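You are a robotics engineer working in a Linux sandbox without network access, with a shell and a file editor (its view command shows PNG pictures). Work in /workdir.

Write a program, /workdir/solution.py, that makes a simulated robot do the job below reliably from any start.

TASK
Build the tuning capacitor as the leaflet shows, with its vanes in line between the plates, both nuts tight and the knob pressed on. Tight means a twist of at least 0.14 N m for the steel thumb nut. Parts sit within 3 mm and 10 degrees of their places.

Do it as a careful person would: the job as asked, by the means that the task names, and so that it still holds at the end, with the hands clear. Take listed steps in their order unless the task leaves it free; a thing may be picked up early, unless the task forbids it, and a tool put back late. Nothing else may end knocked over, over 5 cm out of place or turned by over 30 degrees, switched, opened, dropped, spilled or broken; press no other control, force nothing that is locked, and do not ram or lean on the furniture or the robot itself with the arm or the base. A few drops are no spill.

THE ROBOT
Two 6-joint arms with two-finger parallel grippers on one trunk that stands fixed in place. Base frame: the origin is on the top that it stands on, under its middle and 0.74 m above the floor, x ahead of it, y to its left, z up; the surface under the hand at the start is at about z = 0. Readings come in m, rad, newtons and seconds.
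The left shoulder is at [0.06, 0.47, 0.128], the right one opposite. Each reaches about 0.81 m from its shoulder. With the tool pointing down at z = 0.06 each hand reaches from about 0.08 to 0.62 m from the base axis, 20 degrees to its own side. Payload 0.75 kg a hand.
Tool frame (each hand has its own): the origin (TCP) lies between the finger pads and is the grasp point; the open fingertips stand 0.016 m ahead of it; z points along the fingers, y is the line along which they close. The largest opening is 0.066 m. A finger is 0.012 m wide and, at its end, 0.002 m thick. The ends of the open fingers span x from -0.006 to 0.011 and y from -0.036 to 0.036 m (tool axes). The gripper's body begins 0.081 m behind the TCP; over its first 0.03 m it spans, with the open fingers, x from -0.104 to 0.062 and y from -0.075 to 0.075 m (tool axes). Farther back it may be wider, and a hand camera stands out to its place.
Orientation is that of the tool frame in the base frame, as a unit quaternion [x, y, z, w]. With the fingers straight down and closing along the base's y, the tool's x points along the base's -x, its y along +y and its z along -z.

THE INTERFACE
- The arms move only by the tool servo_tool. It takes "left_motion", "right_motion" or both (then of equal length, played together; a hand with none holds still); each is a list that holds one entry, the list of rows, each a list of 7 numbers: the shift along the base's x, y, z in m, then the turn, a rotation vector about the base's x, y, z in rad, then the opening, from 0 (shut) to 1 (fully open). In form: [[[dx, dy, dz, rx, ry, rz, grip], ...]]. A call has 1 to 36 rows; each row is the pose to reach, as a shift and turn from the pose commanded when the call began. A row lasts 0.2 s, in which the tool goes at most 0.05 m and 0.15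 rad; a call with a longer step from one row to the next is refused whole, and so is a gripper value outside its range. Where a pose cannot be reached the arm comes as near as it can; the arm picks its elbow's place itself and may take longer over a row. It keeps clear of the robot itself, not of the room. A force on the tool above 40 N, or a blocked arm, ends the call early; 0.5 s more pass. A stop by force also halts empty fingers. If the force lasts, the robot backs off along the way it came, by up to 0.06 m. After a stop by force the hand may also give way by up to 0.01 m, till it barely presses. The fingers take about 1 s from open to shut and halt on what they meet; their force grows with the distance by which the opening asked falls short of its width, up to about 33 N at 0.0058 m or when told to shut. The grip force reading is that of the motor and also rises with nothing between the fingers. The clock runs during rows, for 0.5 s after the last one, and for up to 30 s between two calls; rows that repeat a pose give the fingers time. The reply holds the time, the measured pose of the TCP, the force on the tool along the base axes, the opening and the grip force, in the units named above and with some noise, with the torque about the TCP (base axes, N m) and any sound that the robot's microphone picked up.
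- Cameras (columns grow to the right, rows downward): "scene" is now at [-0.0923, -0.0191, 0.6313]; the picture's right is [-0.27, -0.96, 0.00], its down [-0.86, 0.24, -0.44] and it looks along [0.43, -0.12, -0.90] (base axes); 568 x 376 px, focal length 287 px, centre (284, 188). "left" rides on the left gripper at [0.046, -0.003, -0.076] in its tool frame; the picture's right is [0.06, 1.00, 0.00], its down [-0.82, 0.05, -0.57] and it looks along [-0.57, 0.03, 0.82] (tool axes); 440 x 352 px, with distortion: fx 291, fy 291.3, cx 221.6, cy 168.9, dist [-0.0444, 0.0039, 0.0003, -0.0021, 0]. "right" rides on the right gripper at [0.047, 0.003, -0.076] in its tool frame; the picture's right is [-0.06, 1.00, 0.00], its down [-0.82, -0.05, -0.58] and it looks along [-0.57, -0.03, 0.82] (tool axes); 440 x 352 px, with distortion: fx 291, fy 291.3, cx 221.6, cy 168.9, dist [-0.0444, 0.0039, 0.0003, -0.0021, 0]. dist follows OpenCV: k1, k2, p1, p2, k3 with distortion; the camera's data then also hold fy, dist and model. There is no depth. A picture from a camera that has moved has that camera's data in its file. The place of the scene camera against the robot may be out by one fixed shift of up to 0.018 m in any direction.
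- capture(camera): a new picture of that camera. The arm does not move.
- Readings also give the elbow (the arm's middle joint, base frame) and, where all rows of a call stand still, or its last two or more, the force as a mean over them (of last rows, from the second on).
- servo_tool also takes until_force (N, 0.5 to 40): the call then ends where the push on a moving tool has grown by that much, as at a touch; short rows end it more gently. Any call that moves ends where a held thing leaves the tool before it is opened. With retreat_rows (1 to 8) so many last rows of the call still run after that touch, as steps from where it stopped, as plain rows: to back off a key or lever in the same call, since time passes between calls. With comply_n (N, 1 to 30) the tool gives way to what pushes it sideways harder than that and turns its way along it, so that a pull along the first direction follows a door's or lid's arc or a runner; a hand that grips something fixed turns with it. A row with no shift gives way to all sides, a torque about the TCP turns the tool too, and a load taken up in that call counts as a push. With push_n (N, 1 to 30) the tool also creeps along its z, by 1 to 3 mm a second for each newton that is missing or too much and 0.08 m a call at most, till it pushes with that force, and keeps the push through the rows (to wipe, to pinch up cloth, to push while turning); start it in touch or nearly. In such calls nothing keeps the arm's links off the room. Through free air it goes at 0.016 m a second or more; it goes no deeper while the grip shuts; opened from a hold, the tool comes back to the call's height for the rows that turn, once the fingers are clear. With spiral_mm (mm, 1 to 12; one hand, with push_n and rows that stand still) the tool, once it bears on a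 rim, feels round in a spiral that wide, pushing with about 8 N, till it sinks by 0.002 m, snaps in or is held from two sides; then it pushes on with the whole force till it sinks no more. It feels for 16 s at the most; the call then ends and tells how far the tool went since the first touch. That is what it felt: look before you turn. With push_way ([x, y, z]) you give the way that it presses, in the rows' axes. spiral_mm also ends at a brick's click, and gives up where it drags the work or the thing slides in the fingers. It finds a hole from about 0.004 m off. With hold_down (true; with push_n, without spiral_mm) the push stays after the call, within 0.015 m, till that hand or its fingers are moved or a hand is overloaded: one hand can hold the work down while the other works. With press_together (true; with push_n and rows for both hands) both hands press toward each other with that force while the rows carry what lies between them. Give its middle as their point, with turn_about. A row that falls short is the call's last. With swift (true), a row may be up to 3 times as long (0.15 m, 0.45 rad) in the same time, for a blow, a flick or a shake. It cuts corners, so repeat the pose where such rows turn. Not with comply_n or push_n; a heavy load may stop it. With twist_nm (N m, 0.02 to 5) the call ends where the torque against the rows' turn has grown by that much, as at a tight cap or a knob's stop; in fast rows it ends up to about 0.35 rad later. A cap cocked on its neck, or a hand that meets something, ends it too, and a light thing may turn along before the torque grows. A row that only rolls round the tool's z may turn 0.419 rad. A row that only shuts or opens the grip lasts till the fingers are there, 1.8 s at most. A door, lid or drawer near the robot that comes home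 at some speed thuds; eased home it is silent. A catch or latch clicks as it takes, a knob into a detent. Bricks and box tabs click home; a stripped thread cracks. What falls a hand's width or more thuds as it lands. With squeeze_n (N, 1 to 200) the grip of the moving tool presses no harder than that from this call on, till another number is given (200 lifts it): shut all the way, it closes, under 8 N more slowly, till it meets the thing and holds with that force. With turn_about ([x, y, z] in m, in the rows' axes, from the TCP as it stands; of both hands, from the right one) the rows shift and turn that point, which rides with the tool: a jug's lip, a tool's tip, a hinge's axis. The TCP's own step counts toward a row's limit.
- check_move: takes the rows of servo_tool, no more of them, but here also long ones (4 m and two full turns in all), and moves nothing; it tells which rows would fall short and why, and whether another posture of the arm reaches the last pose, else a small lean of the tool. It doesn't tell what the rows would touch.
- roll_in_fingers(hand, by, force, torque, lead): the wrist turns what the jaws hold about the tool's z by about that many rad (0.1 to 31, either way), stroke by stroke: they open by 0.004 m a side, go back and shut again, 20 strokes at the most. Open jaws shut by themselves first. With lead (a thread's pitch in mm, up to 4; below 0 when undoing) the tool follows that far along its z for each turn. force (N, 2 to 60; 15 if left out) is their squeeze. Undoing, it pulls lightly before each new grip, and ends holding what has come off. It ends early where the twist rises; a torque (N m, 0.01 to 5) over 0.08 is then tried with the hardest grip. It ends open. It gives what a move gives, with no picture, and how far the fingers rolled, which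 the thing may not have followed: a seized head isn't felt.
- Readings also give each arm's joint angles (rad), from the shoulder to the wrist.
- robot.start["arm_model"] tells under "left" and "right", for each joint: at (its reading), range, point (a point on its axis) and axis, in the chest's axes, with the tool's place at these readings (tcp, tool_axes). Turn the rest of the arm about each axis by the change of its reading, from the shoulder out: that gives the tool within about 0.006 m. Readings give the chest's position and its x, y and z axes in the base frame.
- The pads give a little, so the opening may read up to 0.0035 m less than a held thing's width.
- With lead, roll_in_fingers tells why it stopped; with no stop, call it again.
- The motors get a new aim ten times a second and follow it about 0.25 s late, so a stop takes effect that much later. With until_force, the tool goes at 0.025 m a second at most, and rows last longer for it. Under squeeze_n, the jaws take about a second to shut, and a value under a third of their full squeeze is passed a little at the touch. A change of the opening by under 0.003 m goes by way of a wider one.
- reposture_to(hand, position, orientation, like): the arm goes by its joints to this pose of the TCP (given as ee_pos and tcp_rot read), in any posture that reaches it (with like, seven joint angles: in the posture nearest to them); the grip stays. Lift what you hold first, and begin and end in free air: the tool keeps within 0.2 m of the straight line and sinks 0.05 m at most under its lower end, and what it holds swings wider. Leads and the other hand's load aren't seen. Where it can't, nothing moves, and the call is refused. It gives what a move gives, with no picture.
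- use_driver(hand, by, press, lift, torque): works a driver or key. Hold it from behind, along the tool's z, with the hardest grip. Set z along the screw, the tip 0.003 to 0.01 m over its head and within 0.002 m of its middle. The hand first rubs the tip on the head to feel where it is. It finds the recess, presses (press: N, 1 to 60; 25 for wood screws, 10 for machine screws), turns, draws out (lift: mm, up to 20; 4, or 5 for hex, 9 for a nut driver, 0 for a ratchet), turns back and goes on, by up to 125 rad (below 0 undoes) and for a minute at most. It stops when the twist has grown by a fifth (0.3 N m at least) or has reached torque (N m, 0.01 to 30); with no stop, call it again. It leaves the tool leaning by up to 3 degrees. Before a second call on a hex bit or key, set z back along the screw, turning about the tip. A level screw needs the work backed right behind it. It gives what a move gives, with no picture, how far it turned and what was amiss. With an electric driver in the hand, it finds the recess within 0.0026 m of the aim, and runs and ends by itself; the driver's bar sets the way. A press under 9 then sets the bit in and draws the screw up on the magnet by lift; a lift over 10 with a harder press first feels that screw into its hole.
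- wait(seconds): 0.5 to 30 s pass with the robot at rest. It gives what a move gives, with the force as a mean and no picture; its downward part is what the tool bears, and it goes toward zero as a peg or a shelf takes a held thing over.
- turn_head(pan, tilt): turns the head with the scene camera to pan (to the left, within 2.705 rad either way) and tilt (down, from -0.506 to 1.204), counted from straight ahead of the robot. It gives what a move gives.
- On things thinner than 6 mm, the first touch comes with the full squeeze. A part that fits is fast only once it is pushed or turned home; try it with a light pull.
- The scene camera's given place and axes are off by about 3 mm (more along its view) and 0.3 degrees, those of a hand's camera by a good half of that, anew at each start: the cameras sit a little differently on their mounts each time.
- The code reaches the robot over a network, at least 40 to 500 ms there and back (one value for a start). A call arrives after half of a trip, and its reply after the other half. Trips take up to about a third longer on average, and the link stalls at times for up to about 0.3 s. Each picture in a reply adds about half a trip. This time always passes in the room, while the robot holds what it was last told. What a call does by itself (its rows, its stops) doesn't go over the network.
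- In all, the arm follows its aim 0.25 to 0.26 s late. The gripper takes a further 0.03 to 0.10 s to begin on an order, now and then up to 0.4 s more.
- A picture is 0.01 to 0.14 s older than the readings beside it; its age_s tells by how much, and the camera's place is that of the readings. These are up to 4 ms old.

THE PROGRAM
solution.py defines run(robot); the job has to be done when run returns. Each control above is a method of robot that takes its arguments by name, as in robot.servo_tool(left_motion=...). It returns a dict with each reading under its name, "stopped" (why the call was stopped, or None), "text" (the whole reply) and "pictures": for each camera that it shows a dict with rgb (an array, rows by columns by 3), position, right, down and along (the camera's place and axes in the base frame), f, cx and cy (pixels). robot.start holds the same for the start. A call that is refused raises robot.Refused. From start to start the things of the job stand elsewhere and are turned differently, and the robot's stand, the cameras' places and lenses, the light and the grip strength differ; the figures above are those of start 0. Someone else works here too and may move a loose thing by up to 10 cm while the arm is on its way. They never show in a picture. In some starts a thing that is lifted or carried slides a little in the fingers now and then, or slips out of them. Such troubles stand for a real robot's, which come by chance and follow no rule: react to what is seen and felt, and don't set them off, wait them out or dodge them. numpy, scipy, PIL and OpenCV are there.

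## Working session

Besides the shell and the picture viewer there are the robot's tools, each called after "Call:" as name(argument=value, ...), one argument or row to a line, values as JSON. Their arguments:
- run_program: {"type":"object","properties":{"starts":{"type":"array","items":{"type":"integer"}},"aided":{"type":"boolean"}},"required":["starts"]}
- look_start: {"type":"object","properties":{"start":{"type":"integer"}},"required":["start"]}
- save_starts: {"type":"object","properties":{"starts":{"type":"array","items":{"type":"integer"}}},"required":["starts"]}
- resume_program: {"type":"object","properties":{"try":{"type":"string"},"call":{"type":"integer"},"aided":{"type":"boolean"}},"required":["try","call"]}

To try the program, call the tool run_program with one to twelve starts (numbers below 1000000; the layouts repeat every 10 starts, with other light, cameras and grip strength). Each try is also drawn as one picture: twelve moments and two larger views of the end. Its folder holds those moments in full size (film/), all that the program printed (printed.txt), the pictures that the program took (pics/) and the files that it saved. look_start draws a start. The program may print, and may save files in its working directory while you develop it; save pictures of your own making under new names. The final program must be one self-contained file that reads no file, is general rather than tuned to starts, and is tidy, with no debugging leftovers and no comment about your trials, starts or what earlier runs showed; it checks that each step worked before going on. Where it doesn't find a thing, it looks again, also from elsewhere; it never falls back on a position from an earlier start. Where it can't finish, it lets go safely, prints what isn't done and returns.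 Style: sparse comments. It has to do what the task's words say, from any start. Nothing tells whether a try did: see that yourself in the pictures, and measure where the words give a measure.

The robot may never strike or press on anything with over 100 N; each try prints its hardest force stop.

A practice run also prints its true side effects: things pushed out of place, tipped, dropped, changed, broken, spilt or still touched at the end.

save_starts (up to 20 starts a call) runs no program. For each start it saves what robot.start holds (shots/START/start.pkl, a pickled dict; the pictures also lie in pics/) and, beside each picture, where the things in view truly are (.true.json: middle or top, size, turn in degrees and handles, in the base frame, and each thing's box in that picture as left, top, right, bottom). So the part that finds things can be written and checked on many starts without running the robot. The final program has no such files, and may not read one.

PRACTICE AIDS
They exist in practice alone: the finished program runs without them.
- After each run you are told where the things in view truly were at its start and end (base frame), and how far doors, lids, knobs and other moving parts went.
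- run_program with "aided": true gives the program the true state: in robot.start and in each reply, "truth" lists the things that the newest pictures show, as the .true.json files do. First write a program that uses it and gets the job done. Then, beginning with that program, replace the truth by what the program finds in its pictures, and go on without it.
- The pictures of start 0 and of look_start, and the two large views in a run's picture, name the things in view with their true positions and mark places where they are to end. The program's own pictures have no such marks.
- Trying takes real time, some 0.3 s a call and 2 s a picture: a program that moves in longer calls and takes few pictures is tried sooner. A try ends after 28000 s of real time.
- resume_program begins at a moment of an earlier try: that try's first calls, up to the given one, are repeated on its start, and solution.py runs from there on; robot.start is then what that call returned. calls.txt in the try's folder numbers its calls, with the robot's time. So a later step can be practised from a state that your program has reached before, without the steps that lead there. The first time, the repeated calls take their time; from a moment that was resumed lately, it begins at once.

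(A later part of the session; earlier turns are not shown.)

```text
<run_path>.Trouble: the plate is not in its place
real 1247.945140838623 cpu 238.751851259
------------------------------------------------------------------------------------------------------------------------------------------------------------------------------------------------------------------------------------------------------------------------------------------------------------------------------------------------------------------------------------------------------------------------------------------------------------------------------------------------------------------------------------------------------------------------------------------------------------------------------------------------------------------------------------------------------------------------------------------------------------------------------------------------------------------------------------------------------------------------------------------------------------------------------------------------------------------------------------------------------------------------------------------------------------------------------------------------------------------------------------------------------------------------------------------------------------------------------------------------------------------------------------------------------------------------------------------------------------------------------------------------------------------------------------------------------------------------------------------------------------------------------------------------------------

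start 5: the program ran to its end; ended at 1390 s after 1156 calls; force stops 0; side effects: none; picture: runs/011_start5/film.png
truly, at the start (base frame, m): square shaft middle [0.329, -0.192, 0.068], turned -90.0 degrees; fixed plate middle [0.099, 0.144, 0.02], turned -90.0 degrees; fixed plate middle [0.179, 0.144, 0.02], turned -90.0 degrees; brass sleeve middle [0.388, -0.327, 0.007], turned 171.0 degrees; fixed plate middle [0.259, 0.144, 0.02], turned -90.0 degrees; fixed plate middle [0.339, 0.144, 0.02], turned -90.0 degrees; copper vane middle [0.109, -0.302, 0.017], turned -90.0 degrees; copper vane middle [0.197, -0.302, 0.017], turned -90.0 degrees; copper vane middle [0.285, -0.302, 0.017], turned -90.0 degrees; white end plate middle [0.322, -0.064, 0.022], turned -90.0 degrees; steel thumb nut middle [0.095, 0.006, 0.016], turned -90.0 degrees; steel thumb nut middle [0.095, -0.054, 0.016], turned -90.0 degrees; tuning knob middle [0.103, -0.127, 0.021], turned 84.0 degrees; green t-shirt middle [0.329, -0.518, 0.042], its own corners (two of the hem, then the upper outer ends) [[0.293, -0.397, 0.002], [0.195, -0.551, 0.011], [0.266, -0.576, 0.011], [0.343, -0.464, 0.001]], the middle of its top edge [0.277, -0.623, 0.008], 12% lying open; orange t-shirt middle [0.278, 0.398, 0.051], its own corners (two of the hem, then the upper outer ends) [[0.279, 0.484, 0.001], [0.25, 0.446, 0.002], [0.187, 0.32, 0.001], [0.207, 0.464, 0.001]], the middle of its top edge [0.241, 0.344, 0.077], 11% lying open; folded blue t-shirt middle [0.582, 0.387, 0.029], turned -89.0 degrees
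truly, at the end (base frame, m): square shaft middle [0.181, -0.063, 0.074], turned 93.0 degrees; fixed plate middle [0.214, -0.062, 0.04], turned -87.0 degrees; fixed plate middle [0.215, -0.062, 0.056], turned -87.0 degrees; fixed plate middle [0.215, -0.062, 0.072], turned -87.0 degrees; brass sleeve middle [0.211, -0.118, 0.096], turned 23.0 degrees; fixed plate middle [0.214, -0.062, 0.088], turned -87.0 degrees; copper vane middle [0.199, -0.063, 0.07], turned -87.0 degrees; copper vane middle [0.198, -0.062, 0.054], turned -87.0 degrees; copper vane middle [0.199, -0.063, 0.086], turned -87.0 degrees; white end plate middle [0.198, -0.062, 0.106], turned -87.0 degrees; steel thumb nut middle [0.205, -0.006, 0.116], turned -126.0 degrees; steel thumb nut middle [0.211, -0.118, 0.116], turned -102.0 degrees; tuning knob middle [0.103, -0.126, 0.021], turned 84.0 degrees; capacitor foot middle [0.197, -0.063, 0.067], turned -87.0 degrees; grey work board middle [0.219, -0.063, 0.016], turned -90.0 degrees; orange t-shirt middle [0.278, 0.398, 0.051], its own corners (two of the hem, then the upper outer ends) [[0.279, 0.484, 0.001], [0.25, 0.446, 0.002], [0.187, 0.32, 0.001], [0.207, 0.464, 0.001]], the middle of its top edge [0.241, 0.344, 0.077], 11% lying open
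]
[1156 1389s]   INSPECT v264 0.63 n63 [-0.24 -0.7   7.79 29.77 14.49  0.  ]
Traceback (most recent call last):
  File "solution.py", line 1774, in run
    h = Builder(robot); h.prepare(); h.build()
                                     ~~~~~~~^^
  File "solution.py", line 1631, in build
    self.install(self.todo[0])
    ~~~~~~~~~~~~^^^^^^^^^^^^^^
  File "solution.py", line 1667, in <lambda>
    setattr(cls, name, lambda self, *a, **k: g(f, self, *a, **k))
                                             ~^^^^^^^^^^^^^^^^^^
  File "solution.py", line 1762, in _
    DEV['tag'] = seat.kind.name; say('STEP', 20 - len(self.todo), seat.kind.name); checkpoint(self); f(self, seat); dump()
                                                                                                     ~^^^^^^^^^^^^
  File "solution.py", line 1621, in install
    raise Trouble(f'the {seat.kind.name} is not in its place')
<run_path>.Trouble: the nut is not in its place
real 2542.0068049430847 cpu 175.313515606
---------------------------------------------------------------------------------------------------------------------------------------------------------------------------------------------------------------------------------------------------------------------------------------------------------------------------------------------------------------------------------------------------------------------------------------------------------------------------------------------------------------------------------------------------------------------------------------------------------------------------------------------------------------------------------------------------------------------------------------------------------------------------------------------------------------------------------------------------------------------------------------------------------------------------------------------------------------------------------------------------------------------------------------------------------------------------------------------------------------------------------------------------------------------------------------------------------------------------------------------------------------------------------------------------------------------------------------------------------------------------------------------------------------------------------------------------------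---------------------------------------------------------------------------------------------------

start 6: the program ran to its end; ended at 1328 s after 1027 calls; force stops 0; side effects: none; picture: runs/011_start6/film.png
truly, at the start (base frame, m): square shaft middle [0.329, -0.192, 0.068], turned -90.0 degrees; fixed plate middle [0.099, 0.144, 0.02], turned -90.0 degrees; brass sleeve middle [0.362, -0.167, 0.016], turned -97.0 degrees; brass sleeve middle [0.155, -0.195, 0.016], turned 67.0 degrees; fixed plate middle [0.179, 0.144, 0.02], turned -90.0 degrees; brass sleeve middle [0.4, -0.238, 0.007], turned -94.0 degrees; brass sleeve middle [0.277, -0.216, 0.016], turned 79.0 degrees; fixed plate middle [0.259, 0.144, 0.02], turned -90.0 degrees; brass sleeve middle [0.376, -0.321, 0.016], turned 87.0 degrees; brass sleeve middle [0.339, -0.315, 0.016], turned -54.0 degrees; fixed plate middle [0.339, 0.144, 0.02], turned -90.0 degrees; brass sleeve middle [0.094, 0.044, 0.016], turned -151.0 degrees; brass sleeve middle [0.047, -0.142, 0.007], turned 101.0 degrees; copper vane middle [0.109, -0.302, 0.017], turned -90.0 degrees; copper vane middle [0.197, -0.302, 0.017], turned -90.0 degrees; copper vane middle [0.285, -0.302, 0.017], turned -90.0 degrees
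truly, at the end (base frame, m): square shaft middle [0.174, -0.064, 0.074], turned 180.0 degrees; fixed plate middle [0.208, -0.064, 0.04], turned -90.0 degrees; brass sleeve middle [0.202, -0.008, 0.048], turned 146.0 degrees; brass sleeve middle [0.201, -0.008, 0.064], turned 10.0 degrees; fixed plate middle [0.208, -0.065, 0.056], turned -90.0 degrees; brass sleeve middle [0.202, -0.008, 0.08], turned 23.0 degrees; fixed plate middle [0.208, -0.064, 0.072], turned -90.0 degrees; brass sleeve middle [0.202, -0.12, 0.048], turned -67.0 degrees; brass sleeve middle [0.202, -0.12, 0.064], turned 114.0 degrees; fixed plate middle [0.208, -0.064, 0.088], turned -90.0 degrees; copper vane middle [0.192, -0.064, 0.07], turned -90.0 degrees; copper vane middle [0.192, -0.064, 0.054], turned -90.0 degrees; copper vane middle [0.193, -0.064, 0.086], turned -90.0 degrees; white end plate middle [0.192, -0.064, 0.106], turned -90.0 degrees; steel thumb nut middle [0.202, -0.008, 0.116], turned 130.0 degrees; steel thumb nut middle [0.087, 0.035, 0.016], turned -86.0 degrees
lf.unload()
    ~~~~~~~~~~~^^
  File "solution.py", line 1592, in unload
    self.let_go(arm, max(arm.width, arm.held.kind.width if arm.held else 0) + 6 * MM)
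    ~~~~~~~~~~~^^^^^^^^^^^^^^^^^^^^^^^^^^^^^^^^^^^^^^^^^^^^^^^^^^^^^^^^^^^^^^^^^^^^^^
  File "solution.py", line 1349, in let_go
    self.go(arm, self.lifted(arm, arm.tool()))
    ~~~~~~~^^^^^^^^^^^^^^^^^^^^^^^^^^^^^^^^^^^
  File "solution.py", line 953, in go
    arrived = arm.move(*goals, **options)
  File "solution.py", line 651, in move
    return self.follow(self.route(goals, speed), **options)
                       ~~~~~~~~~~^^^^^^^^^^^^^^
  File "solution.py", line 647, in route
    path += self.line(goal, speed, path[-1] if path else None)
            ~~~~~~~~~^^^^^^^^^^^^^^^^^^^^^^^^^^^^^^^^^^^^^^^^^
  File "solution.py", line 633, in line
    raise Trouble(f'the {self.side} arm cannot reach {goal[:3, 3].round(3)}')
<run_path>.Trouble: the left arm cannot reach [0.52 0.17 0.17]
real 2063.391556739807 cpu 163.577098656
------------------------------------------------------------------------------------------------------------------------------------------------------------------------------------------------------------------------------------------------------------------------------------------------------------------------------------------------------------------------------------------------------------------------------------------------------------------------------------------------------------------------------------------------------------------------------------------------------------------------------------------------------------------------------------------------------------------------------------------------------------------------------------------------------------------------------------------------------------------------------------------------------------------------------------------------------------------------------------------------------------------------------------------------------------------------------------------------------------------------------------------------------------------------------------------------------------------------------------------------------------------------------------------------------------------------------------------------------------------------------------------------------------------------------------------------------------------------------------------------------------------------------------------------------------

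start 7: the program ran to its end; ended at 2667 s after 2036 calls; force stops 0; side effects: none; picture: runs/011_start7/film.png
truly, at the start (base frame, m): square shaft middle [0.329, -0.192, 0.068], turned -90.0 degrees; fixed plate middle [0.099, 0.144, 0.02], turned -90.0 degrees; brass sleeve middle [0.314, 0.026, 0.016], turned 162.0 degrees; brass sleeve middle [0.125, -0.233, 0.016], turned -96.0 degrees; fixed plate middle [0.179, 0.144, 0.02], turned -90.0 degrees; brass sleeve middle [0.396, -0.036, 0.006], turned -79.0 degrees; brass sleeve middle [0.237, -0.196, 0.016], turned 99.0 degrees; fixed plate middle [0.259, 0.144, 0.02], turned -90.0 degrees; brass sleeve middle [0.274, -0.173, 0.016], turned -30.0 degrees; brass sleeve middle [0.231, -0.443, 0.007], turned 78.0 degrees; fixed plate middle [0.339, 0.144, 0.02], turned -90.0 degrees; brass sleeve middle [0.336, -0.281, 0.016], turned -21.0 degrees; brass sleeve middle [0.042, -0.101, 0.007], turned -45.0 degrees; copper vane middle [0.109, -0.302, 0.017], turned -90.0 degrees; copper vane middle [0.197, -0.302, 0.017], turned -90.0 degrees; copper vane middle [0.285, -0.302, 0.017], turned -90.0 degrees
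truly, at the end (base frame, m): square shaft middle [0.164, -0.052, 0.074], turned 172.0 degrees; fixed plate middle [0.198, -0.057, 0.04], turned -98.0 degrees; fixed plate middle [0.198, -0.057, 0.056], turned -98.0 degrees; fixed plate middle [0.198, -0.056, 0.072], turned -98.0 degrees; fixed plate middle [0.198, -0.056, 0.088], turned -98.0 degrees; copper vane middle [0.182, -0.055, 0.054], turned -98.0 degrees; copper vane middle [0.182, -0.054, 0.07], turned -98.0 degrees; copper vane middle [0.183, -0.055, 0.086], turned -98.0 degrees; white end plate middle [0.182, -0.054, 0.106], turned -98.0 degrees; steel thumb nut middle [0.099, 0.003, 0.016], turned -160.0 degrees; steel thumb nut middle [0.199, 0.0, 0.116], turned -39.0 degrees; tuning knob middle [0.095, -0.118, 0.021], turned -90.0 degrees; orange t-shirt middle [0.278, 0.398, 0.051], its own corners (two of the hem, then the upper outer ends) [[0.279, 0.484, 0.001], [0.25, 0.446, 0.002], [0.187, 0.32, 0.001], [0.207, 0.464, 0.001]], the middle of its top edge [0.241, 0.344, 0.077], 11% lying open; green t-shirt middle [0.327, -0.518, 0.041], its own corners (two of the hem, then the upper outer ends) [[0.289, -0.393, 0.002], [0.192, -0.557, 0.011], [0.266, -0.578, 0.01], [0.342, -0.464, 0.001]], the middle of its top edge [0.278, -0.624, 0.008], 13% lying open; grey work board middle [0.219, -0.063, 0.016], turned -90.0 degrees; capacitor foot middle [0.181, -0.054, 0.067], turned -98.0 degrees
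e
[2036 2666s] survey knob(104,-129,0.91) nut(107,-6,1.00) nut(348,-204,1.00)
Traceback (most recent call last):
  File "solution.py", line 1774, in run
    h = Builder(robot); h.prepare(); h.build()
                                     ~~~~~~~^^
  File "solution.py", line 1631, in build
    self.install(self.todo[0])
    ~~~~~~~~~~~~^^^^^^^^^^^^^^
  File "solution.py", line 1667, in <lambda>
    setattr(cls, name, lambda self, *a, **k: g(f, self, *a, **k))
                                             ~^^^^^^^^^^^^^^^^^^
  File "solution.py", line 1762, in _
    DEV['tag'] = seat.kind.name; say('STEP', 20 - len(self.todo), seat.kind.name); checkpoint(self); f(self, seat); dump()
                                                                                                     ~^^^^^^^^^^^^
  File "solution.py", line 1621, in install
    raise Trouble(f'the {seat.kind.name} is not in its place')
<run_path>.Trouble: the nut is not in its place
real 4200.312487125397 cpu 602.284531009
---------------------------------------------------------------------------------------------------------------------------------------------------------------------------------------------------------------------------------------------------------------------------------------------------------------------------------------------------------------------------------------------------------------------------------------------------------------------------------------------------------------------------------------------------------------------------------------------------------------------------------------------------------------------------------------------------------------------------------------------------------------------------------------------------------------------------------------------------------------------------------------------------------------------------------------------------------------------------------------------------------------------------------------------------------------------------------------------------------------------------------------------------------------------------------------------------------------------------------------------------------------------------------------------------------------------------------------------------------------------------------------------------------------------------------------------------------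---------------------------------------------------------------------------------------------------

start 8: the program ran to its end; ended at 1473 s after 869 calls; force stops 0; side effects: none; picture: runs/011_start8/film.png
truly, at the start (base frame, m): square shaft middle [0.329, -0.192, 0.068], turned -90.0 degrees; fixed plate middle [0.099, 0.144, 0.02], turned -90.0 degrees; fixed plate middle [0.179, 0.144, 0.02], turned -90.0 degrees; fixed plate middle [0.259, 0.144, 0.02], turned -90.0 degrees; brass sleeve middle [0.319, -0.226, 0.016], turned -85.0 degrees; fixed plate middle [0.339, 0.144, 0.02], turned -90.0 degrees; copper vane middle [0.11, -0.28, 0.017], turned -3.0 degrees; copper vane middle [0.197, -0.302, 0.017], turned -90.0 degrees; copper vane middle [0.285, -0.302, 0.017], turned -90.0 degrees; white end plate middle [0.322, -0.064, 0.022], turned -90.0 degrees; steel thumb nut middle [0.095, 0.006, 0.016], turned -90.0 degrees; steel thumb nut middle [0.095, -0.054, 0.016], turned -90.0 degrees; tuning knob middle [0.095, -0.119, 0.021], turned -90.0 degrees; capacitor leaflet middle [0.505, -0.091, 0.133], turned -93.0 degrees; grey work board middle [0.219, -0.064, 0.016], turned -90.0 degrees; capacitor foot middle [0.191, -0.064, 0.067], turned -90.0 degrees
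truly, at the end (base frame, m): square shaft middle [0.175, -0.064, 0.074], turned -180.0 degrees; fixed plate middle [0.209, -0.065, 0.04], turned -90.0 degrees; brass sleeve middle [0.202, -0.008, 0.048], turned 127.0 degrees; fixed plate middle [0.209, -0.065, 0.056], turned -90.0 degrees; brass sleeve middle [0.202, -0.008, 0.08], turned 114.0 degrees; fixed plate middle [0.209, -0.064, 0.072], turned -90.0 degrees; brass sleeve middle [0.202, -0.008, 0.064], turned -6.0 degrees; brass sleeve middle [0.203, -0.12, 0.048], turned 112.0 degrees; fixed plate middle [0.209, -0.064, 0.088], turned -90.0 degrees; copper vane middle [0.193, -0.064, 0.054], turned -90.0 degrees; copper vane middle [0.193, -0.064, 0.086], turned -90.0 degrees; copper vane middle [0.193, -0.064, 0.07], turned -90.0 degrees; white end plate middle [0.322, -0.064, 0.022], turned -90.0 degrees; steel thumb nut middle [0.095, 0.006, 0.016], turned -90.0 degrees; steel thumb nut middle [0.095, -0.054, 0.016], turned -90.0 degrees; tuning knob middle [0.095, -0.119, 0.021], turned -90.0 degrees
0) sleeve(-6,-75,0.90) nut(94,8,1.00) nut(94,-51,1.00) nut(443,-235,0.90)
Traceback (most recent call last):
  File "solution.py", line 1774, in run
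    h = Builder(robot); h.prepare(); h.build()
                                     ~~~~~~~^^
  File "solution.py", line 1631, in build
    self.install(self.todo[0])
    ~~~~~~~~~~~~^^^^^^^^^^^^^^
  File "solution.py", line 1667, in <lambda>
    setattr(cls, name, lambda self, *a, **k: g(f, self, *a, **k))
                                             ~^^^^^^^^^^^^^^^^^^
  File "solution.py", line 1762, in _
    DEV['tag'] = seat.kind.name; say('STEP', 20 - len(self.todo), seat.kind.name); checkpoint(self); f(self, seat); dump()
                                                                                                     ~^^^^^^^^^^^^
  File "solution.py", line 1621, in install
    raise Trouble(f'the {seat.kind.name} is not in its place')
<run_path>.Trouble: the sleeve is not in its place
real 1963.2701988220215 cpu 195.065959284
------------------------------------------------------------------------------------------------------------------------------------------------------------------------------------------------------------------------------------------------------------------------------------------------------------------------------------------------------------------------------------------------------------------------------------------------------------------------------------------------------------------------------------------------------------------------------------------------------------------------------------------------------------------------------------------------------------------------------------------------------------------------------------------------------------------------------------------------------------------------------------------------------------------------------------------------------------------------------------------------------------------------------------------------------------------------------------------------------------------------------------------------------------------------------------------------------------------------------------------------------------------------------------------------------------------------------------------------------------------------------------------------------------------------------------------------------------------------------------------------------------------------------------------------------------

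start 9: the program ran to its end; ended at 1863 s after 1156 calls; force stops 0; side effects: none; picture: runs/011_start9/film.png
truly, at the start (base frame, m): square shaft middle [0.329, -0.192, 0.068], turned -90.0 degrees; fixed plate middle [0.099, 0.144, 0.02], turned -90.0 degrees; fixed plate middle [0.179, 0.144, 0.02], turned -90.0 degrees; brass sleeve middle [0.371, -0.263, 0.016], turned 45.0 degrees; brass sleeve middle [0.303, -0.234, 0.016], turned -127.0 degrees; fixed plate middle [0.259, 0.144, 0.02], turned -90.0 degrees; fixed plate middle [0.339, 0.144, 0.02], turned -90.0 degrees; brass sleeve middle [0.367, -0.313, 0.016], turned -113.0 degrees; copper vane middle [0.109, -0.302, 0.017], turned -90.0 degrees; copper vane middle [0.197, -0.302, 0.017], turned -90.0 degrees; copper vane middle [0.285, -0.302, 0.017], turned -90.0 degrees; white end plate middle [0.322, -0.064, 0.022], turned -90.0 degrees; steel thumb nut middle [0.095, 0.006, 0.016], turned -90.0 degrees; steel thumb nut middle [0.095, -0.054, 0.016], turned -90.0 degrees; tuning knob middle [0.095, -0.119, 0.021], turned -90.0 degrees; orange t-shirt middle [0.278, 0.398, 0.051], its own corners (two of the hem, then the upper outer ends) [[0.279, 0.484, 0.001], [0.25, 0.446, 0.002], [0.187, 0.32, 0.001], [0.207, 0.464, 0.001]], the middle of its top edge [0.241, 0.344, 0.077], 11% lying open
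truly, at the end (base frame, m): square shaft middle [0.175, -0.065, 0.074], turned 175.0 degrees; fixed plate middle [0.209, -0.066, 0.04], turned -91.0 degrees; fixed plate middle [0.209, -0.066, 0.056], turned -91.0 degrees; brass sleeve middle [0.201, -0.122, 0.064], turned -163.0 degrees; fixed plate middle [0.209, -0.066, 0.072], turned -91.0 degrees; brass sleeve middle [0.203, -0.01, 0.08], turned 7.0 degrees; fixed plate middle [0.208, -0.065, 0.088], turned -91.0 degrees; brass sleeve middle [0.201, -0.122, 0.048], turned 50.0 degrees; copper vane middle [0.192, -0.067, 0.054], turned -95.0 degrees; copper vane middle [0.193, -0.067, 0.086], turned -95.0 degrees; copper vane middle [0.193, -0.067, 0.07], turned -95.0 degrees; white end plate middle [0.192, -0.066, 0.106], turned -91.0 degrees; steel thumb nut middle [0.203, -0.01, 0.116], turned 169.0 degrees; steel thumb nut middle [0.201, -0.122, 0.116], turned 164.0 degrees; tuning knob middle [0.175, -0.066, 0.127], turned -67.0 degrees; orange t-shirt middle [0.278, 0.398, 0.051], its own corners (two of the hem, then the upper outer ends) [[0.279, 0.484, 0.001], [0.25, 0.446, 0.002], [0.187, 0.32, 0.001], [0.207, 0.464, 0.001]], the middle of its top edge [0.241, 0.344, 0.077], 11% lying open
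.2]
[1144 1837s]   held v263 0.89 w32.3 at [ 1.69 -0.04 21.45] by [-0.01 -0.04 -0.03  0.9  -1.35  0.01] in foot [-16.72   0.09 108.76]
[1145 1840s]    move z 137.6 miss [ 0.82  0.27  2.39  6.93 -4.21 -2.15] F [3.7 8.3 9.4]
[1146 1842s] !! servo_tool None ['heard: snap']
[1146 1842s]    move z 136.5 miss [ 0.87 -0.4   4.35 12.82 -6.14 -4.72] F [ 3.1  5.9 16.3]
[1147 1844s]    move z 136.4 miss [ 0.83 -0.5   7.29 12.71 -6.1  -4.73] F [ 1.  -3.7 15.9]
[1148 1847s]    move z 136.4 miss [ 0.8  -0.32 10.22 17.77 -7.48 -6.68] F [ 2.9  1.6 20.8]
[1149 1847s]   held v264 0.89 w32.3 at [ 1.69 -0.02 21.41] by [ 0.    0.03 -0.05  2.53 -1.53  0.04] in foot [-16.33  -0.21 106.21]
[1150 1849s]    move z 136.6 miss [ 0.75 -0.67  0.26  9.54 -3.75 -7.3 ] F [ -3.8 -13.   -5.1]
[1151 1851s]    jaws 42.2 force 0.1
[1155 1857s]   cal v265 True 0.64 n126 cost 0.3 top moved [-0.02  0.03  0.  ]
[1155 1857s]   INSPECT v265 0.88 n80 [ 0.16 -0.71  0.09  9.71  0.89  0.  ]
real 3244.516727209091 cpu 142.543667844
---------------------------------------------------------------------------------------------------------------------------------------------------------------------------------------------------------------------------------------------------------------------------------------------------------------------------------------------------------------------------------------------------------------------------------------------------------------------------------------------------------------------------------------------------------------------------------------------------------------------------------------------------------------------------------------------------------------------------------------------------------------------------------------------------------------------------------------------------------------------------------------------------------------------------------------------------------------------------------------------------------------------------------------------------------------------------------------------------------------------------------------------------------------------------------------------------------------------------------------------------------------------------------------------------------------------------------------------------------------------------------------------------------------------------------------------------------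---------------------------------------------------------------------------------------------------
```

```bash
cd /workdir && for s in 0 1 2 3 4 5 6 7 8 9; do echo "== $s"; grep -v '^\[' runs/011_start$s/printed.txt | grep -v '^ ' | grep -v '^---' | cut -c1-150 | head -20; grep '!!' runs/011_start$s/printed.txt | cut -c1-160 | head -20; done
```

```text
== 0
real 2611.730296611786 cpu 144.844995297
[899 1225s] !! servo_tool stopped in row 16 (right hand): the torque grew by the amount asked; the commanded pose is now the measured one []
[1036 1470s] !! servo_tool stopped in row 5 (right hand): the torque grew by the amount asked; the commanded pose is now the measured one []
[1037 1471s] !! servo_tool stopped in row 1 (right hand): the held thing left the tool; the commanded pose is now the measured one []
[1101 1553s] !! servo_tool None ['heard: snap']
== 1
real 3108.4867663383484 cpu 150.563471183
[948 1494s] !! servo_tool stopped in row 4 (right hand): the torque grew by the amount asked; the commanded pose is now the measured one []
[1053 1692s] !! servo_tool stopped in row 11 (right hand): the torque grew by the amount asked; the commanded pose is now the measured one []
[1113 1779s] !! servo_tool None ['heard: snap']
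== 2
the vane slipped out of the fingers
real 2555.8614087104797 cpu 170.050154745
[342 461s] !! servo_tool stopped in row 9 (right hand): the held thing left the tool; the commanded pose is now the measured one []
[933 1203s] !! servo_tool stopped in row 13 (right hand): the torque grew by the amount asked; the commanded pose is now the measured one []
[1056 1394s] !! servo_tool stopped in row 11 (right hand): the torque grew by the amount asked; the commanded pose is now the measured one []
[1112 1461s] !! servo_tool None ['heard: snap']
== 3
no sleeve could be picked up
no sleeve could be picked up
the right arm cannot reach [ 0.48 -0.07  0.17]
the foot is not where it was
the foot is not where it was
the foot is not where it was
the foot is not where it was
the foot is not where it was
the foot is not where it was
Traceback (most recent call last):
<run_path>.Trouble: the knob is not in its place
real 3876.4673001766205 cpu 295.214456862
[1174 1758s] !! servo_tool stopped in row 14 (right hand): the torque grew by the amount asked; the commanded pose is now the measured one []
[1319 1950s] !! servo_tool stopped in row 6 (right hand): the torque grew by the amount asked; the commanded pose is now the measured one []
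== 4
the plate slipped out of the fingers
there is no room to set the plate down
there is no room to set the plate down
there is no room to set the plate down
there is no room to set the plate down
there is no room to set the plate down
Traceback (most recent call last):
<run_path>.Trouble: the plate is not in its place
real 1247.945140838623 cpu 238.751851259
== 5
the nut could not be taken hold of
the nut could not be taken hold of
the nut could not be taken hold of
Traceback (most recent call last):
<run_path>.Trouble: the nut is not in its place
real 2542.0068049430847 cpu 175.313515606
[928 1072s] !! servo_tool stopped in row 13 (right hand): the torque grew by the amount asked; the commanded pose is now the measured one []
[1037 1232s] !! servo_tool stopped in row 13 (right hand): the torque grew by the amount asked; the commanded pose is now the measured one []
[1072 1277s] !! servo_tool stopped in row 6 (right hand): the held thing left the tool; the commanded pose is now the measured one []
== 6
the left arm cannot reach [0.52 0.17 0.17]
Traceback (most recent call last):
<run_path>.Trouble: the left arm cannot reach [0.52 0.17 0.17]

During handling of the above exception, another exception occurred:

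Traceback (most recent call last):
<run_path>.Trouble: the left arm cannot reach [0.52 0.17 0.17]
real 2063.391556739807 cpu 163.577098656
[978 1247s] !! servo_tool stopped in row 11 (right hand): the torque grew by the amount asked; the commanded pose is now the measured one []
== 7
there is no room to set the sleeve down
there is no room to set the nut down
there is no room to set the nut down
no nut could be picked up
the foot is not where it was
no nut could be picked up
Traceback (most recent call last):
<run_path>.Trouble: the nut is not in its place
real 4200.312487125397 cpu 602.284531009
[1112 1418s] !! servo_tool stopped in row 13 (right hand): the torque grew by the amount asked; the commanded pose is now the measured one []
== 8
the right arm was stopped: stopped in row 10 (right hand): the arm was blocked (upper arm on something outside); the commanded pose is now the measure
the right arm was stopped: stopped in row 10 (right hand): the arm was blocked (upper arm on something outside); the commanded pose is now the measure
the right arm was stopped: stopped in row 10 (right hand): the arm was blocked (upper arm on something outside); the commanded pose is now the measure
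the right arm was stopped: stopped in row 10 (right hand): the arm was blocked (upper arm on something outside); the commanded pose is now the measure
the right arm was stopped: stopped in row 10 (right hand): the arm was blocked (upper arm on something outside); the commanded pose is now the measure
the right arm was stopped: stopped in row 10 (right hand): the arm was blocked (upper arm on something outside); the commanded pose is now the measure
Traceback (most recent call last):
<run_path>.Trouble: the sleeve is not in its place
real 1963.2701988220215 cpu 195.065959284
[605 1007s] !! servo_tool stopped in row 10 (right hand): the arm was blocked (upper arm on something outside); the commanded pose is now the measured one []
[724 1206s] !! servo_tool stopped in row 10 (right hand): the arm was blocked (upper arm on something outside); the commanded pose is now the measured one []
[758 1269s] !! servo_tool stopped in row 10 (right hand): the arm was blocked (upper arm on something outside); the commanded pose is now the measured one []
[787 1323s] !! servo_tool stopped in row 10 (right hand): the arm was blocked (upper arm on something outside); the commanded pose is now the measured one []
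[821 1385s] !! servo_tool stopped in row 10 (right hand): the arm was blocked (upper arm on something outside); the commanded pose is now the measured one []
[855 1443s] !! servo_tool stopped in row 10 (right hand): the arm was blocked (upper arm on something outside); the commanded pose is now the measured one []
== 9
the knob does not go home
real 3244.516727209091 cpu 142.543667844
[910 1432s] !! servo_tool stopped in row 12 (right hand): the torque grew by the amount asked; the commanded pose is now the measured one []
[1021 1639s] !! servo_tool stopped in row 15 (right hand): the torque grew by the amount asked; the commanded pose is now the measured one []
[1085 1736s] !! servo_tool None ['heard: snap']
[1091 1748s] !! servo_tool None ['heard: pop']
[1146 1842s] !! servo_tool None ['heard: snap']
```

```bash
cd /workdir && awk '/STEP 17/,/STEP 19/' runs/011_start2/printed.txt | grep -v 'servo_tool \[' | cut -c1-190 | head -120
```

```text
[844 1063s] STEP 17 nut
[844 1063s] CHECKPOINT 844
[848 1069s]   approach v219 right [99.14  2.48  8.93] ('nut', np.float32(0.9), array([100.21,   3.74,   8.04]), 0)
[849 1069s] check right hand would fall short: row 19, 20 (row 19: the arm would meet the robot's body; short by 0.004 m and 0.0
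[853 1073s]   refine v220 0.87 n63 [101.11   3.69   6.78] by [ 0.9  -0.05 -1.26  0.41 -0.71 -0.  ]
[855 1075s]   refine v221 0.81 n63 [100.99   3.57   7.19] by [-0.12 -0.12  0.41 -0.45 -1.24 -0.  ]
[857 1079s]    settle n=1 miss 0.88 dz 1.4
[858 1080s]    settle n=0 miss 0.51 dz 1.3
[859 1081s]    jaws 19.9 force 32.7
[860 1081s]   held v222 0.61 w19.9 at [ 0.11  0.13 21.23] by [-0.31  0.13 -0.08  0.33 -3.2  -0.01] in foot [-94.49  70.48  -2.45]
[871 1089s]   held v223 0.67 w19.5 at [-0.11  0.05 21.23] by [-0.22 -0.08 -0.   -0.24  2.25  0.01] in foot [-17.06  44.67 141.86]
[871 1089s]   cal v223 True 0.85 n86 cost 3.2 top moved [ 0.25 -0.01  0.03]
[873 1092s]   held v224 0.60 w19.5 at [-0.2   0.01 21.25] by [-0.09 -0.04  0.02 -0.2   1.91  0.01] in foot [ 10.87  55.88 130.28]
[873 1092s]   cal v224 False 1.00 n22 cost 0.3 top moved [ 0.01 -0.06 -0.04]
[873 1092s]   hover right end 105.0 yaw -1 q [1.28 0.43 1.19 0.   1.5  1.31]
[875 1095s]    settle n=2 miss 0.42 dz -0.3
[876 1096s]    move z 140.6 miss [ 0.61  0.28  1.59  1.88 -5.07 -2.59] F [-0.2  2.5  5.3]
[877 1096s]   held v225 0.67 w19.5 at [-0.15  0.04 21.28] by [0.05 0.03 0.03 0.14 0.99 0.  ] in foot [ 11.63  56.25 109.26]
[878 1098s]    move z 134.7 miss [ 1.15  0.3  -1.29  2.71 -4.04 -3.69] F [2.3 6.3 7.4]
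[879 1098s]   held v226 0.71 w19.5 at [-0.15  0.01 21.31] by [ 0.01 -0.02  0.03 -0.24  1.24  0.01] in foot [ 11.83  56.15 103.79]
[879 1098s] CHECKPOINT 879
[880 1099s]    jaws 19.9 force 15.0
[881 1101s]    roll 1.49 -> q6 2.803 aim 2.800 M [ 0.26 -0.02  0.04] F [-1.8 -7.6 -0.5] w 19.9 [206.76 -12.16 134.38]
[882 1102s]    jaws 30.7 force 0.0
[883 1107s]    roll -5.60 -> q6 -2.794 aim -2.803 M [-0.34  0.04 -0.05] F [0.5 0.1 3.2] w 30.7 [206.76 -12.9  133.65]
[884 1107s]   cal v227 True 0.98 n58 cost 4.9 top moved [ 0.23 -0.03 -0.02]
[884 1107s]   INSPECT v227 0.65 n63 [-0.05  0.07  5.07  9.81  4.28 -0.  ]
[887 1111s]    settle n=3 miss 0.97 dz -1.0
[888 1113s]    jaws 20.4 force 9.6
[889 1117s]    roll 5.60 -> q6 2.793 aim 2.801 M [-0.3   0.16  0.06] F [ 6.1 16.6  5.3] w 20.0 [206.28  -9.13 137.64]
[890 1118s]    jaws 31.0 force 0.1
[891 1122s]    roll -5.60 -> q6 -2.796 aim -2.799 M [ 0.28 -0.17 -0.03] F [-0.2  0.9 -3.8] w 31.0 [206.07 -10.93 136.35]
[892 1122s]   cal v228 True 1.00 n60 cost 1.4 top moved [ 0.03 -0.08  0.03]
[892 1122s]   INSPECT v228 0.74 n63 [ -0.3    0.22   4.77  13.18 -10.78  -0.  ]
[895 1126s]    settle n=3 miss 0.40 dz 1.2
[896 1128s]    jaws 20.0 force 10.3
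[897 1132s]    roll 5.59 -> q6 2.793 aim 2.797 M [-0.35  0.11  0.08] F [ 5.6 14.5 10. ] w 20.0 [206.73 -10.94 134.42]
[898 1134s]    jaws 30.7 force 0.1
[899 1138s]    roll -5.59 -> q6 -2.793 aim -2.796 M [-0.15 -0.02 -0.02] F [-0.4  2.5 -0.4] w 30.7 [204.05 -11.02 131.44]
[900 1138s]   cal v229 True 0.95 n61 cost 1.9 top moved [ 0.07 -0.18 -0.01]
[900 1138s]   INSPECT v229 0.70 n57 [ -0.36  -0.03   3.45  10.22 -11.85   0.  ]
[903 1142s]    settle n=3 miss 0.59 dz -2.1
[904 1144s]    jaws 20.0 force 9.9
[905 1148s]    roll 5.59 -> q6 2.793 aim 2.794 M [ 0.36 -0.05  0.04] F [-2.4 -7.4 -8. ] w 19.8 [206.38 -11.29 133.26]
[906 1150s]    jaws 30.9 force 0.0
[907 1153s]    roll -5.59 -> q6 -2.791 aim -2.799 M [-0.23 -0.03 -0.01] F [2.7 9.8 2.2] w 30.9 [206.84 -10.69 135.43]
[908 1153s]   cal v230 True 0.94 n60 cost 0.5 top moved [ 0.06 -0.06 -0.03]
[908 1153s]   INSPECT v230 0.70 n63 [ -0.27   0.36   3.01   8.07 -14.01  -0.  ]
[911 1158s]    settle n=3 miss 0.54 dz 0.0
[912 1159s]    jaws 19.9 force 9.8
[913 1163s]    roll 5.59 -> q6 2.793 aim 2.798 M [-0.42  0.02  0.04] F [ 3.9 11.   6.3] w 19.9 [206.53 -10.54 131.57]
[914 1164s]    jaws 30.8 force 0.0
[915 1168s]    roll -5.59 -> q6 -2.787 aim -2.795 M [-0.3   0.1  -0.02] F [ 5.2 13.   2.6] w 30.8 [205.41  -9.91 130.86]
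[916 1168s]   cal v231 True 0.93 n61 cost 2.0 top moved [ 0.07 -0.07  0.02]
[916 1168s]   INSPECT v231 0.68 n47 [-0.01 -0.01  1.75 11.16 -0.19 -0.  ]
[917 1170s]    settle n=1 miss 0.43 dz -0.1
[918 1171s]    jaws 20.5 force 9.7
[919 1176s]    roll 5.59 -> q6 2.786 aim 2.796 M [ 0.03 -0.07  0.07] F [ 3.2 14.5 -5.1] w 20.0 [206.18  -9.95 131.2 ]
[920 1177s]    jaws 31.0 force 0.1
[921 1181s]    roll -5.59 -> q6 -2.789 aim -2.795 M [-0.28  0.09 -0.04] F [ 3.4 14.1  1.5] w 31.0 [206.53 -12.63 130.54]
[922 1181s]   cal v232 True 0.95 n58 cost 3.1 top moved [-0.11 -0.17  0.04]
[922 1181s]   INSPECT v232 0.80 n63 [ -0.08   0.07   1.43  11.47 -26.66  -0.02]
[923 1183s]    settle n=1 miss 0.49 dz 1.3
[924 1184s]    jaws 19.8 force 9.8
[925 1188s]    roll 5.58 -> q6 2.794 aim 2.799 M [0.26 0.   0.06] F [ -2.1 -10.3   0.6] w 19.8 [206.36  -9.8  131.33]
[926 1190s]    jaws 30.9 force 0.1
[927 1193s]    roll -5.59 -> q6 -2.787 aim -2.795 M [ 0.1  -0.09 -0.02] F [-0.9  0.   0.4] w 30.9 [206.35  -9.15 129.03]
[928 1193s]   cal v233 True 0.94 n60 cost 1.1 top moved [-0.1  -0.03 -0.04]
[928 1193s]   INSPECT v233 0.61 n47 [ -0.16   0.01   0.05  18.38 -12.87  -0.  ]
[931 1198s]    settle n=3 miss 1.17 dz 0.8
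[932 1199s]    jaws 20.1 force 9.4
[933 1203s] !! servo_tool stopped in row 13 (right hand): the torque grew by the amount asked; the commanded pose is now the measured one []
[933 1203s]    roll 5.59 -> q6 2.135 aim 2.135 M [ 0.32  0.01 -0.03] F [0.1 4.8 0.2] w 16.5 [201.24  -5.13 130.7 ]
[934 1204s]    jaws 31.1 force 0.0
[935 1207s]    roll -2.00 -> q6 0.127 aim 0.135 M [-0.32  0.   -0.02] F [3.9 3.9 3. ] w 31.2 [203.97  -8.35 130.14]
[936 1208s]    jaws 20.9 force 32.9
[937 1209s]    roll 0.02 -> q6 0.140 aim 0.155 M [ 0.07 -0.2   0.07] F [ 2.8 -4.1 -1. ] w 20.9 [208.37  -9.73 130.29]
[938 1210s]    roll 0.02 -> q6 0.159 aim 0.175 M [ 0.03 -0.24  0.1 ] F [ 2.9 -3.5  0.7] w 20.9 [208.44  -9.73 130.29]
[939 1211s]    roll 0.02 -> q6 0.180 aim 0.195 M [ 0.03 -0.17  0.06] F [ 2.  -4.  -0.5] w 20.9 [208.43  -9.73 130.29]
[940 1213s]    roll 0.02 -> q6 0.201 aim 0.215 M [ 0.05 -0.25  0.07] F [ 2.1 -3.1  0.1] w 20.9 [208.5   -9.73 130.29]
[941 1214s]    roll 0.02 -> q6 0.213 aim 0.235 M [ 0.07 -0.2   0.1 ] F [ 2.7 -3.7 -0.2] w 20.9 [208.5   -9.73 130.29]
[942 1215s]    roll 0.02 -> q6 0.232 aim 0.255 M [ 0.03 -0.21  0.07] F [ 2.9 -3.1 -0.3] w 20.9 [208.43  -9.99 130.25]
[943 1216s]    roll 0.02 -> q6 0.253 aim 0.275 M [ 0.01 -0.19  0.05] F [ 2.9 -2.6  0.5] w 20.9 [208.43  -9.98 130.25]
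[944 1218s]    roll 0.02 -> q6 0.276 aim 0.295 M [-0.39 -0.09  0.08] F [4.9 5.3 2.7] w 20.9 [208.49  -9.98 130.26]
[945 1219s]    roll 0.02 -> q6 0.295 aim 0.315 M [ 0.04 -0.21  0.07] F [ 2.  -4.1 -0.3] w 20.9 [208.49  -9.98 130.26]
[946 1220s]    roll 0.02 -> q6 0.316 aim 0.335 M [ 0.01 -0.18  0.05] F [ 2.5 -3.8 -0.3] w 20.9 [208.49  -9.97 130.26]
[947 1222s]    roll 0.02 -> q6 0.335 aim 0.355 M [ 0.25 -0.24  0.07] F [ 2.4 -6.1 -0.1] w 20.9 [208.49 -10.01 130.25]
[948 1223s]    roll 0.02 -> q6 0.356 aim 0.375 M [-0.29 -0.17  0.03] F [5.  4.2 0.3] w 20.9 [208.56 -10.01 130.25]
[949 1224s]    roll 0.02 -> q6 0.375 aim 0.395 M [ 0.23 -0.27  0.06] F [ 2.3 -6.5  0.7] w 20.9 [208.66 -10.04 130.25]
[950 1225s]    roll 0.02 -> q6 0.396 aim 0.415 M [ 0.05 -0.21  0.03] F [ 2.5 -3.  -0.3] w 20.9 [208.66 -10.03 130.25]
[951 1227s]    roll 0.02 -> q6 0.415 aim 0.435 M [ 0.   -0.21  0.05] F [ 3.4 -3.4  0.1] w 20.9 [208.73 -10.08 130.25]
[952 1228s]    roll 0.02 -> q6 0.438 aim 0.455 M [-0.02 -0.12  0.12] F [ 3.8 -1.9  0. ] w 20.9 [208.73 -10.08 130.25]
[953 1229s]    roll 0.02 -> q6 0.457 aim 0.475 M [ 0.03 -0.21  0.08] F [ 2.4 -3.2 -0.6] w 20.9 [208.73 -10.07 130.25]
[954 1230s]    roll 0.02 -> q6 0.480 aim 0.495 M [ 0.22 -0.27  0.05] F [ 2.2 -6.7 -0.5] w 20.9 [208.69 -10.17 130.27]
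[955 1232s]    roll 0.02 -> q6 0.497 aim 0.515 M [ 0.06 -0.22  0.08] F [ 1.9 -3.4  0.5] w 20.9 [208.83 -10.1  129.83]
[956 1233s]    roll 0.02 -> q6 0.520 aim 0.535 M [ 0.28 -0.14  0.03] F [ 3.1 -5.4  0.7] w 20.9 [208.83 -10.09 129.83]
[957 1234s]    jaws 27.5 force 0.1
[958 1236s]    move z 162.9 miss [ -0.21   0.1   -6.07 -10.     3.4    7.8 ] F [ 0.   0.9 -6.8]
[961 1239s]   cal v234 True 0.67 n104 cost 1.4 top moved [-0.01 -0.15 -0.04]
[961 1239s]   INSPECT v234 0.83 n63 [ 0.21 -0.22  0.43 -3.91  7.84 -0.  ]
[961 1239s] STEP 18 nut
[961 1239s] CHECKPOINT 961
[965 1246s]   approach v235 right [ 93.74 -45.59   9.12] ('nut', np.float32(0.92), array([ 93.77, -43.83,   8.11]), 0)
[969 1251s]   refine v236 0.75 n63 [ 94.6  -44.43   8.72] by [ 0.83 -0.6   0.61 -0.17  0.35  0.  ]
[971 1252s]   refine v237 0.79 n63 [ 94.45 -44.25   8.79] by [-0.15  0.18  0.07 -0.17 -0.7   0.  ]
[973 1255s]    settle n=1 miss 0.22 dz 0.7
[974 1257s]    settle n=0 miss 0.75 dz 1.1
[975 1258s]    jaws 20.9 force 33.0
[976 1258s]   held v238 0.72 w20.9 at [ 1.14  0.16 21.05] by [ 0.77  0.16  0.01 -0.83 -1.52  0.01] in foot [-100.12   22.17   -0.41]
[987 1269s]   held v239 0.73 w20.9 at [ 1.19  0.01 21.07] by [ 0.05 -0.15  0.02 -0.95  0.22  0.  ] in foot [-36.   -37.95 143.89]
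[987 1269s]   cal v239 True 0.88 n127 cost 1.6 top moved [-0.02  0.08  0.04]
[989 1271s]   held v240 0.72 w20.9 at [ 1.19 -0.1  21.07] by [ 0.   -0.11  0.01 -0.61  0.41 -0.  ] in foot [ 11.24 -56.12 127.36]
[989 1271s]   cal v240 False 1.00 n16 cost 0.1 top moved [-0.   -0.03  0.  ]
[989 1271s]   hover right end 105.0 yaw 0 q [1.18 0.09 1.69 0.   1.36 1.21]
[994 1279s]    settle n=5 miss 0.82 dz 0.1
[995 1281s]    move z 144.7 miss [ 0.47  0.69  5.92  4.8  -1.6   0.54] F [ 1.3 -0.2 18. ]
[996 1281s]   held v241 0.70 w20.9 at [ 1.95 -0.13 20.41] by [ 0.76 -0.03 -0.66  7.1  38.21 -0.06] in foot [ 10.47 -55.2  114.48]
[997 1282s]    move z 146.8 miss [ 0.13  0.2  -1.39 -4.69 -2.16  1.39] F [ 6.2 13.5  1.7]
[998 1282s]   held v242 0.72 w20.9 at [ 1.9  -0.19 20.41] by [-0.05 -0.06  0.    0.11  0.33 -0.  ] in foot [ 11.02 -56.05 116.82]
[998 1282s]   cal v242 False 1.00 n16 cost 0.7 top moved [-0.01 -0.1   0.01]
```

```bash
cd /workdir && awk '/STEP 5 plate/,0' runs/011_start4/printed.txt | grep -v 'servo_tool \[' | grep -v 'check right\|check left' | cut -c1-210 | head -60
```

```text
[296 461s] STEP 5 plate
[296 461s] CHECKPOINT 296
[301 473s]   approach v86 left [183.32 145.68  18.83] ('plate', np.float32(1.0), array([183.7 , 146.5 ,  19.08]), -26)
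[305 478s]   refine v87 0.99 n79 [183.1  146.5   18.03] by [-0.54 -0.26 -1.05  3.15  0.48 -0.73]
[307 479s]   refine v88 0.95 n73 [183.05 146.64  18.11] by [-0.11  0.1   0.08  0.21  0.21 -0.07]
[308 482s]    settle n=0 miss 0.69 dz -0.0
[309 483s]    settle n=0 miss 0.89 dz 0.1
[310 485s]    jaws 41.6 force 33.3
[311 485s]   held v89 0.88 w41.6 at [38.7  -6.17 13.16] by [0.52 0.33 0.12 0.73 2.33 6.05] in foot [ -3.   210.16   9.14]
[312 487s]   RELAY left plate lean 0
there is no room to set the plate down
[314 489s]   held v90 0.76 w41.6 at [36.78 -6.22 14.51] by [-1.92 -0.04  1.35 -0.12 11.26  2.44] in foot [ -2.81 207.36 146.86]
[317 495s]    settle n=1 miss 1.18 dz -0.4
[318 496s]    move z 33.2 miss [-0.74 -0.34  0.13  2.1   1.65 -1.61] F [-0.9 -1.6  5.7]
[319 497s]    jaws 54.9 force 0.0
[324 509s]   cal v91 True 0.90 n191 cost 1.2 top moved [ 0.13 -0.08 -0.  ]
[324 509s]   INSPECT v91 0.40 n107 None
[327 514s]   cal v92 True 0.92 n243 cost 2.6 top moved [0.09 0.22 0.04]
[327 514s]   INSPECT v92 0.41 n96 None
[330 520s]   cal v93 True 0.86 n228 cost 1.2 top moved [0.04 0.14 0.06]
[330 520s]   INSPECT v93 0.40 n87 None
[333 524s]   cal v94 True 0.92 n221 cost 0.4 top moved [-0.06  0.06  0.02]
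[333 524s]   INSPECT v94 0.40 n76 None
[335 529s] survey plate(181,147,1.00) plate(246,144,1.00) plate(135,227,0.86) end plate(324,-63,1.00) vane(172,-301,0.92) vane(259,-301,0.90) knob(89,-118,0.99) sleeve(388,-306,0.90) sleeve(180,-439,0.90) sleev
[339 562s]   approach v96 left [181.74 147.28  18.99] ('plate', np.float32(1.0), array([183.27, 147.82,  19.26]), -26)
[343 566s]   refine v97 0.98 n81 [182.85 147.84  17.87] by [-0.38 -0.17 -1.4   4.3   0.12 -0.78]
[345 567s]   refine v98 0.90 n71 [182.9  147.65  18.02] by [ 0.13 -0.14  0.15  0.28 -0.28  0.19]
[346 570s]    settle n=0 miss 0.79 dz -1.2
[347 571s]    settle n=0 miss 0.71 dz 0.6
[348 572s]    jaws 41.8 force 33.0
[349 572s]   held v99 0.86 w41.8 at [38.84 -6.99 13.29] by [  0.62  -0.49  -0.     1.23   0.3  -12.51] in foot [ -2.73 211.07   9.3 ]
[350 575s]   RELAY left plate lean 0
there is no room to set the plate down
[352 577s]   held v100 0.76 w41.8 at [37.   -6.95 14.46] by [-1.84  0.04  1.17 -0.11 13.45  3.59] in foot [ -2.65 208.06 146.14]
[354 581s]    settle n=0 miss 0.94 dz 0.4
[355 583s]    move z 31.9 miss [-1.15  0.42 -0.86  1.01  0.46 -2.54] F [-1.3 -0.2  6.4]
[356 584s]    jaws 55.0 force 0.2
[361 596s]   cal v101 True 0.89 n188 cost 0.6 top moved [ 0.1  -0.03  0.02]
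[361 596s]   INSPECT v101 0.35 n102 None
[364 600s]   cal v102 True 0.90 n244 cost 0.7 top moved [0.06 0.1  0.05]
[364 600s]   INSPECT v102 0.42 n95 None
[367 606s]   cal v103 True 0.89 n228 cost 0.4 top moved [-0.    0.08  0.04]
[367 606s]   INSPECT v103 0.35 n86 None
[370 610s]   cal v104 True 0.93 n219 cost 0.3 top moved [-0.05 -0.05  0.  ]
[370 610s]   INSPECT v104 0.39 n77 None
[372 615s] survey plate(181,148,1.00) plate(246,144,1.00) end plate(324,-63,1.00) vane(172,-301,0.93) vane(259,-301,0.91) knob(89,-118,0.99) sleeve(389,-306,0.90) sleeve(180,-439,0.90) sleeve(43,-217,0.90) slee
[376 643s]   approach v106 left [181.51 148.7   18.98] ('plate', np.float32(1.0), array([183.26, 149.36,  18.92]), -26)
[380 647s]   refine v107 0.96 n81 [182.7  149.24  17.94] by [-0.45 -0.35 -0.98  2.86  0.46 -0.67]
[382 649s]   refine v108 0.93 n71 [182.77 149.27  18.01] by [ 0.05  0.05  0.07  0.29 -0.06 -0.14]
[383 651s]    settle n=0 miss 0.99 dz 0.1
[384 652s]    settle n=0 miss 0.56 dz -0.7
[385 654s]    jaws 42.0 force 32.9
[386 654s]   held v109 0.86 w42.0 at [37.62 -6.96 12.4 ] by [  0.8   -0.46  -0.02   1.5    2.97 -18.39] in foot [ -2.26 212.41   9.27]
[387 657s]   RELAY left plate lean 0
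there is no room to set the plate down
[389 658s]   held v110 0.80 w42.0 at [36.56 -6.99 13.68] by [-1.06 -0.03  1.28 -4.33 -1.21  1.78] in foot [ -3.23 213.42 145.87]
[391 663s]    settle n=0 miss 0.84 dz 1.2
[392 665s]    move z 32.0 miss [-0.98 -0.18  0.49  0.04 -3.41  0.62] F [ 2.2 -1.4  6.4]
[393 666s]    jaws 55.0 force 0.1
[398 677s]   cal v111 True 0.91 n189 cost 0.4 top moved [ 0.06 -0.05 -0.01]
```

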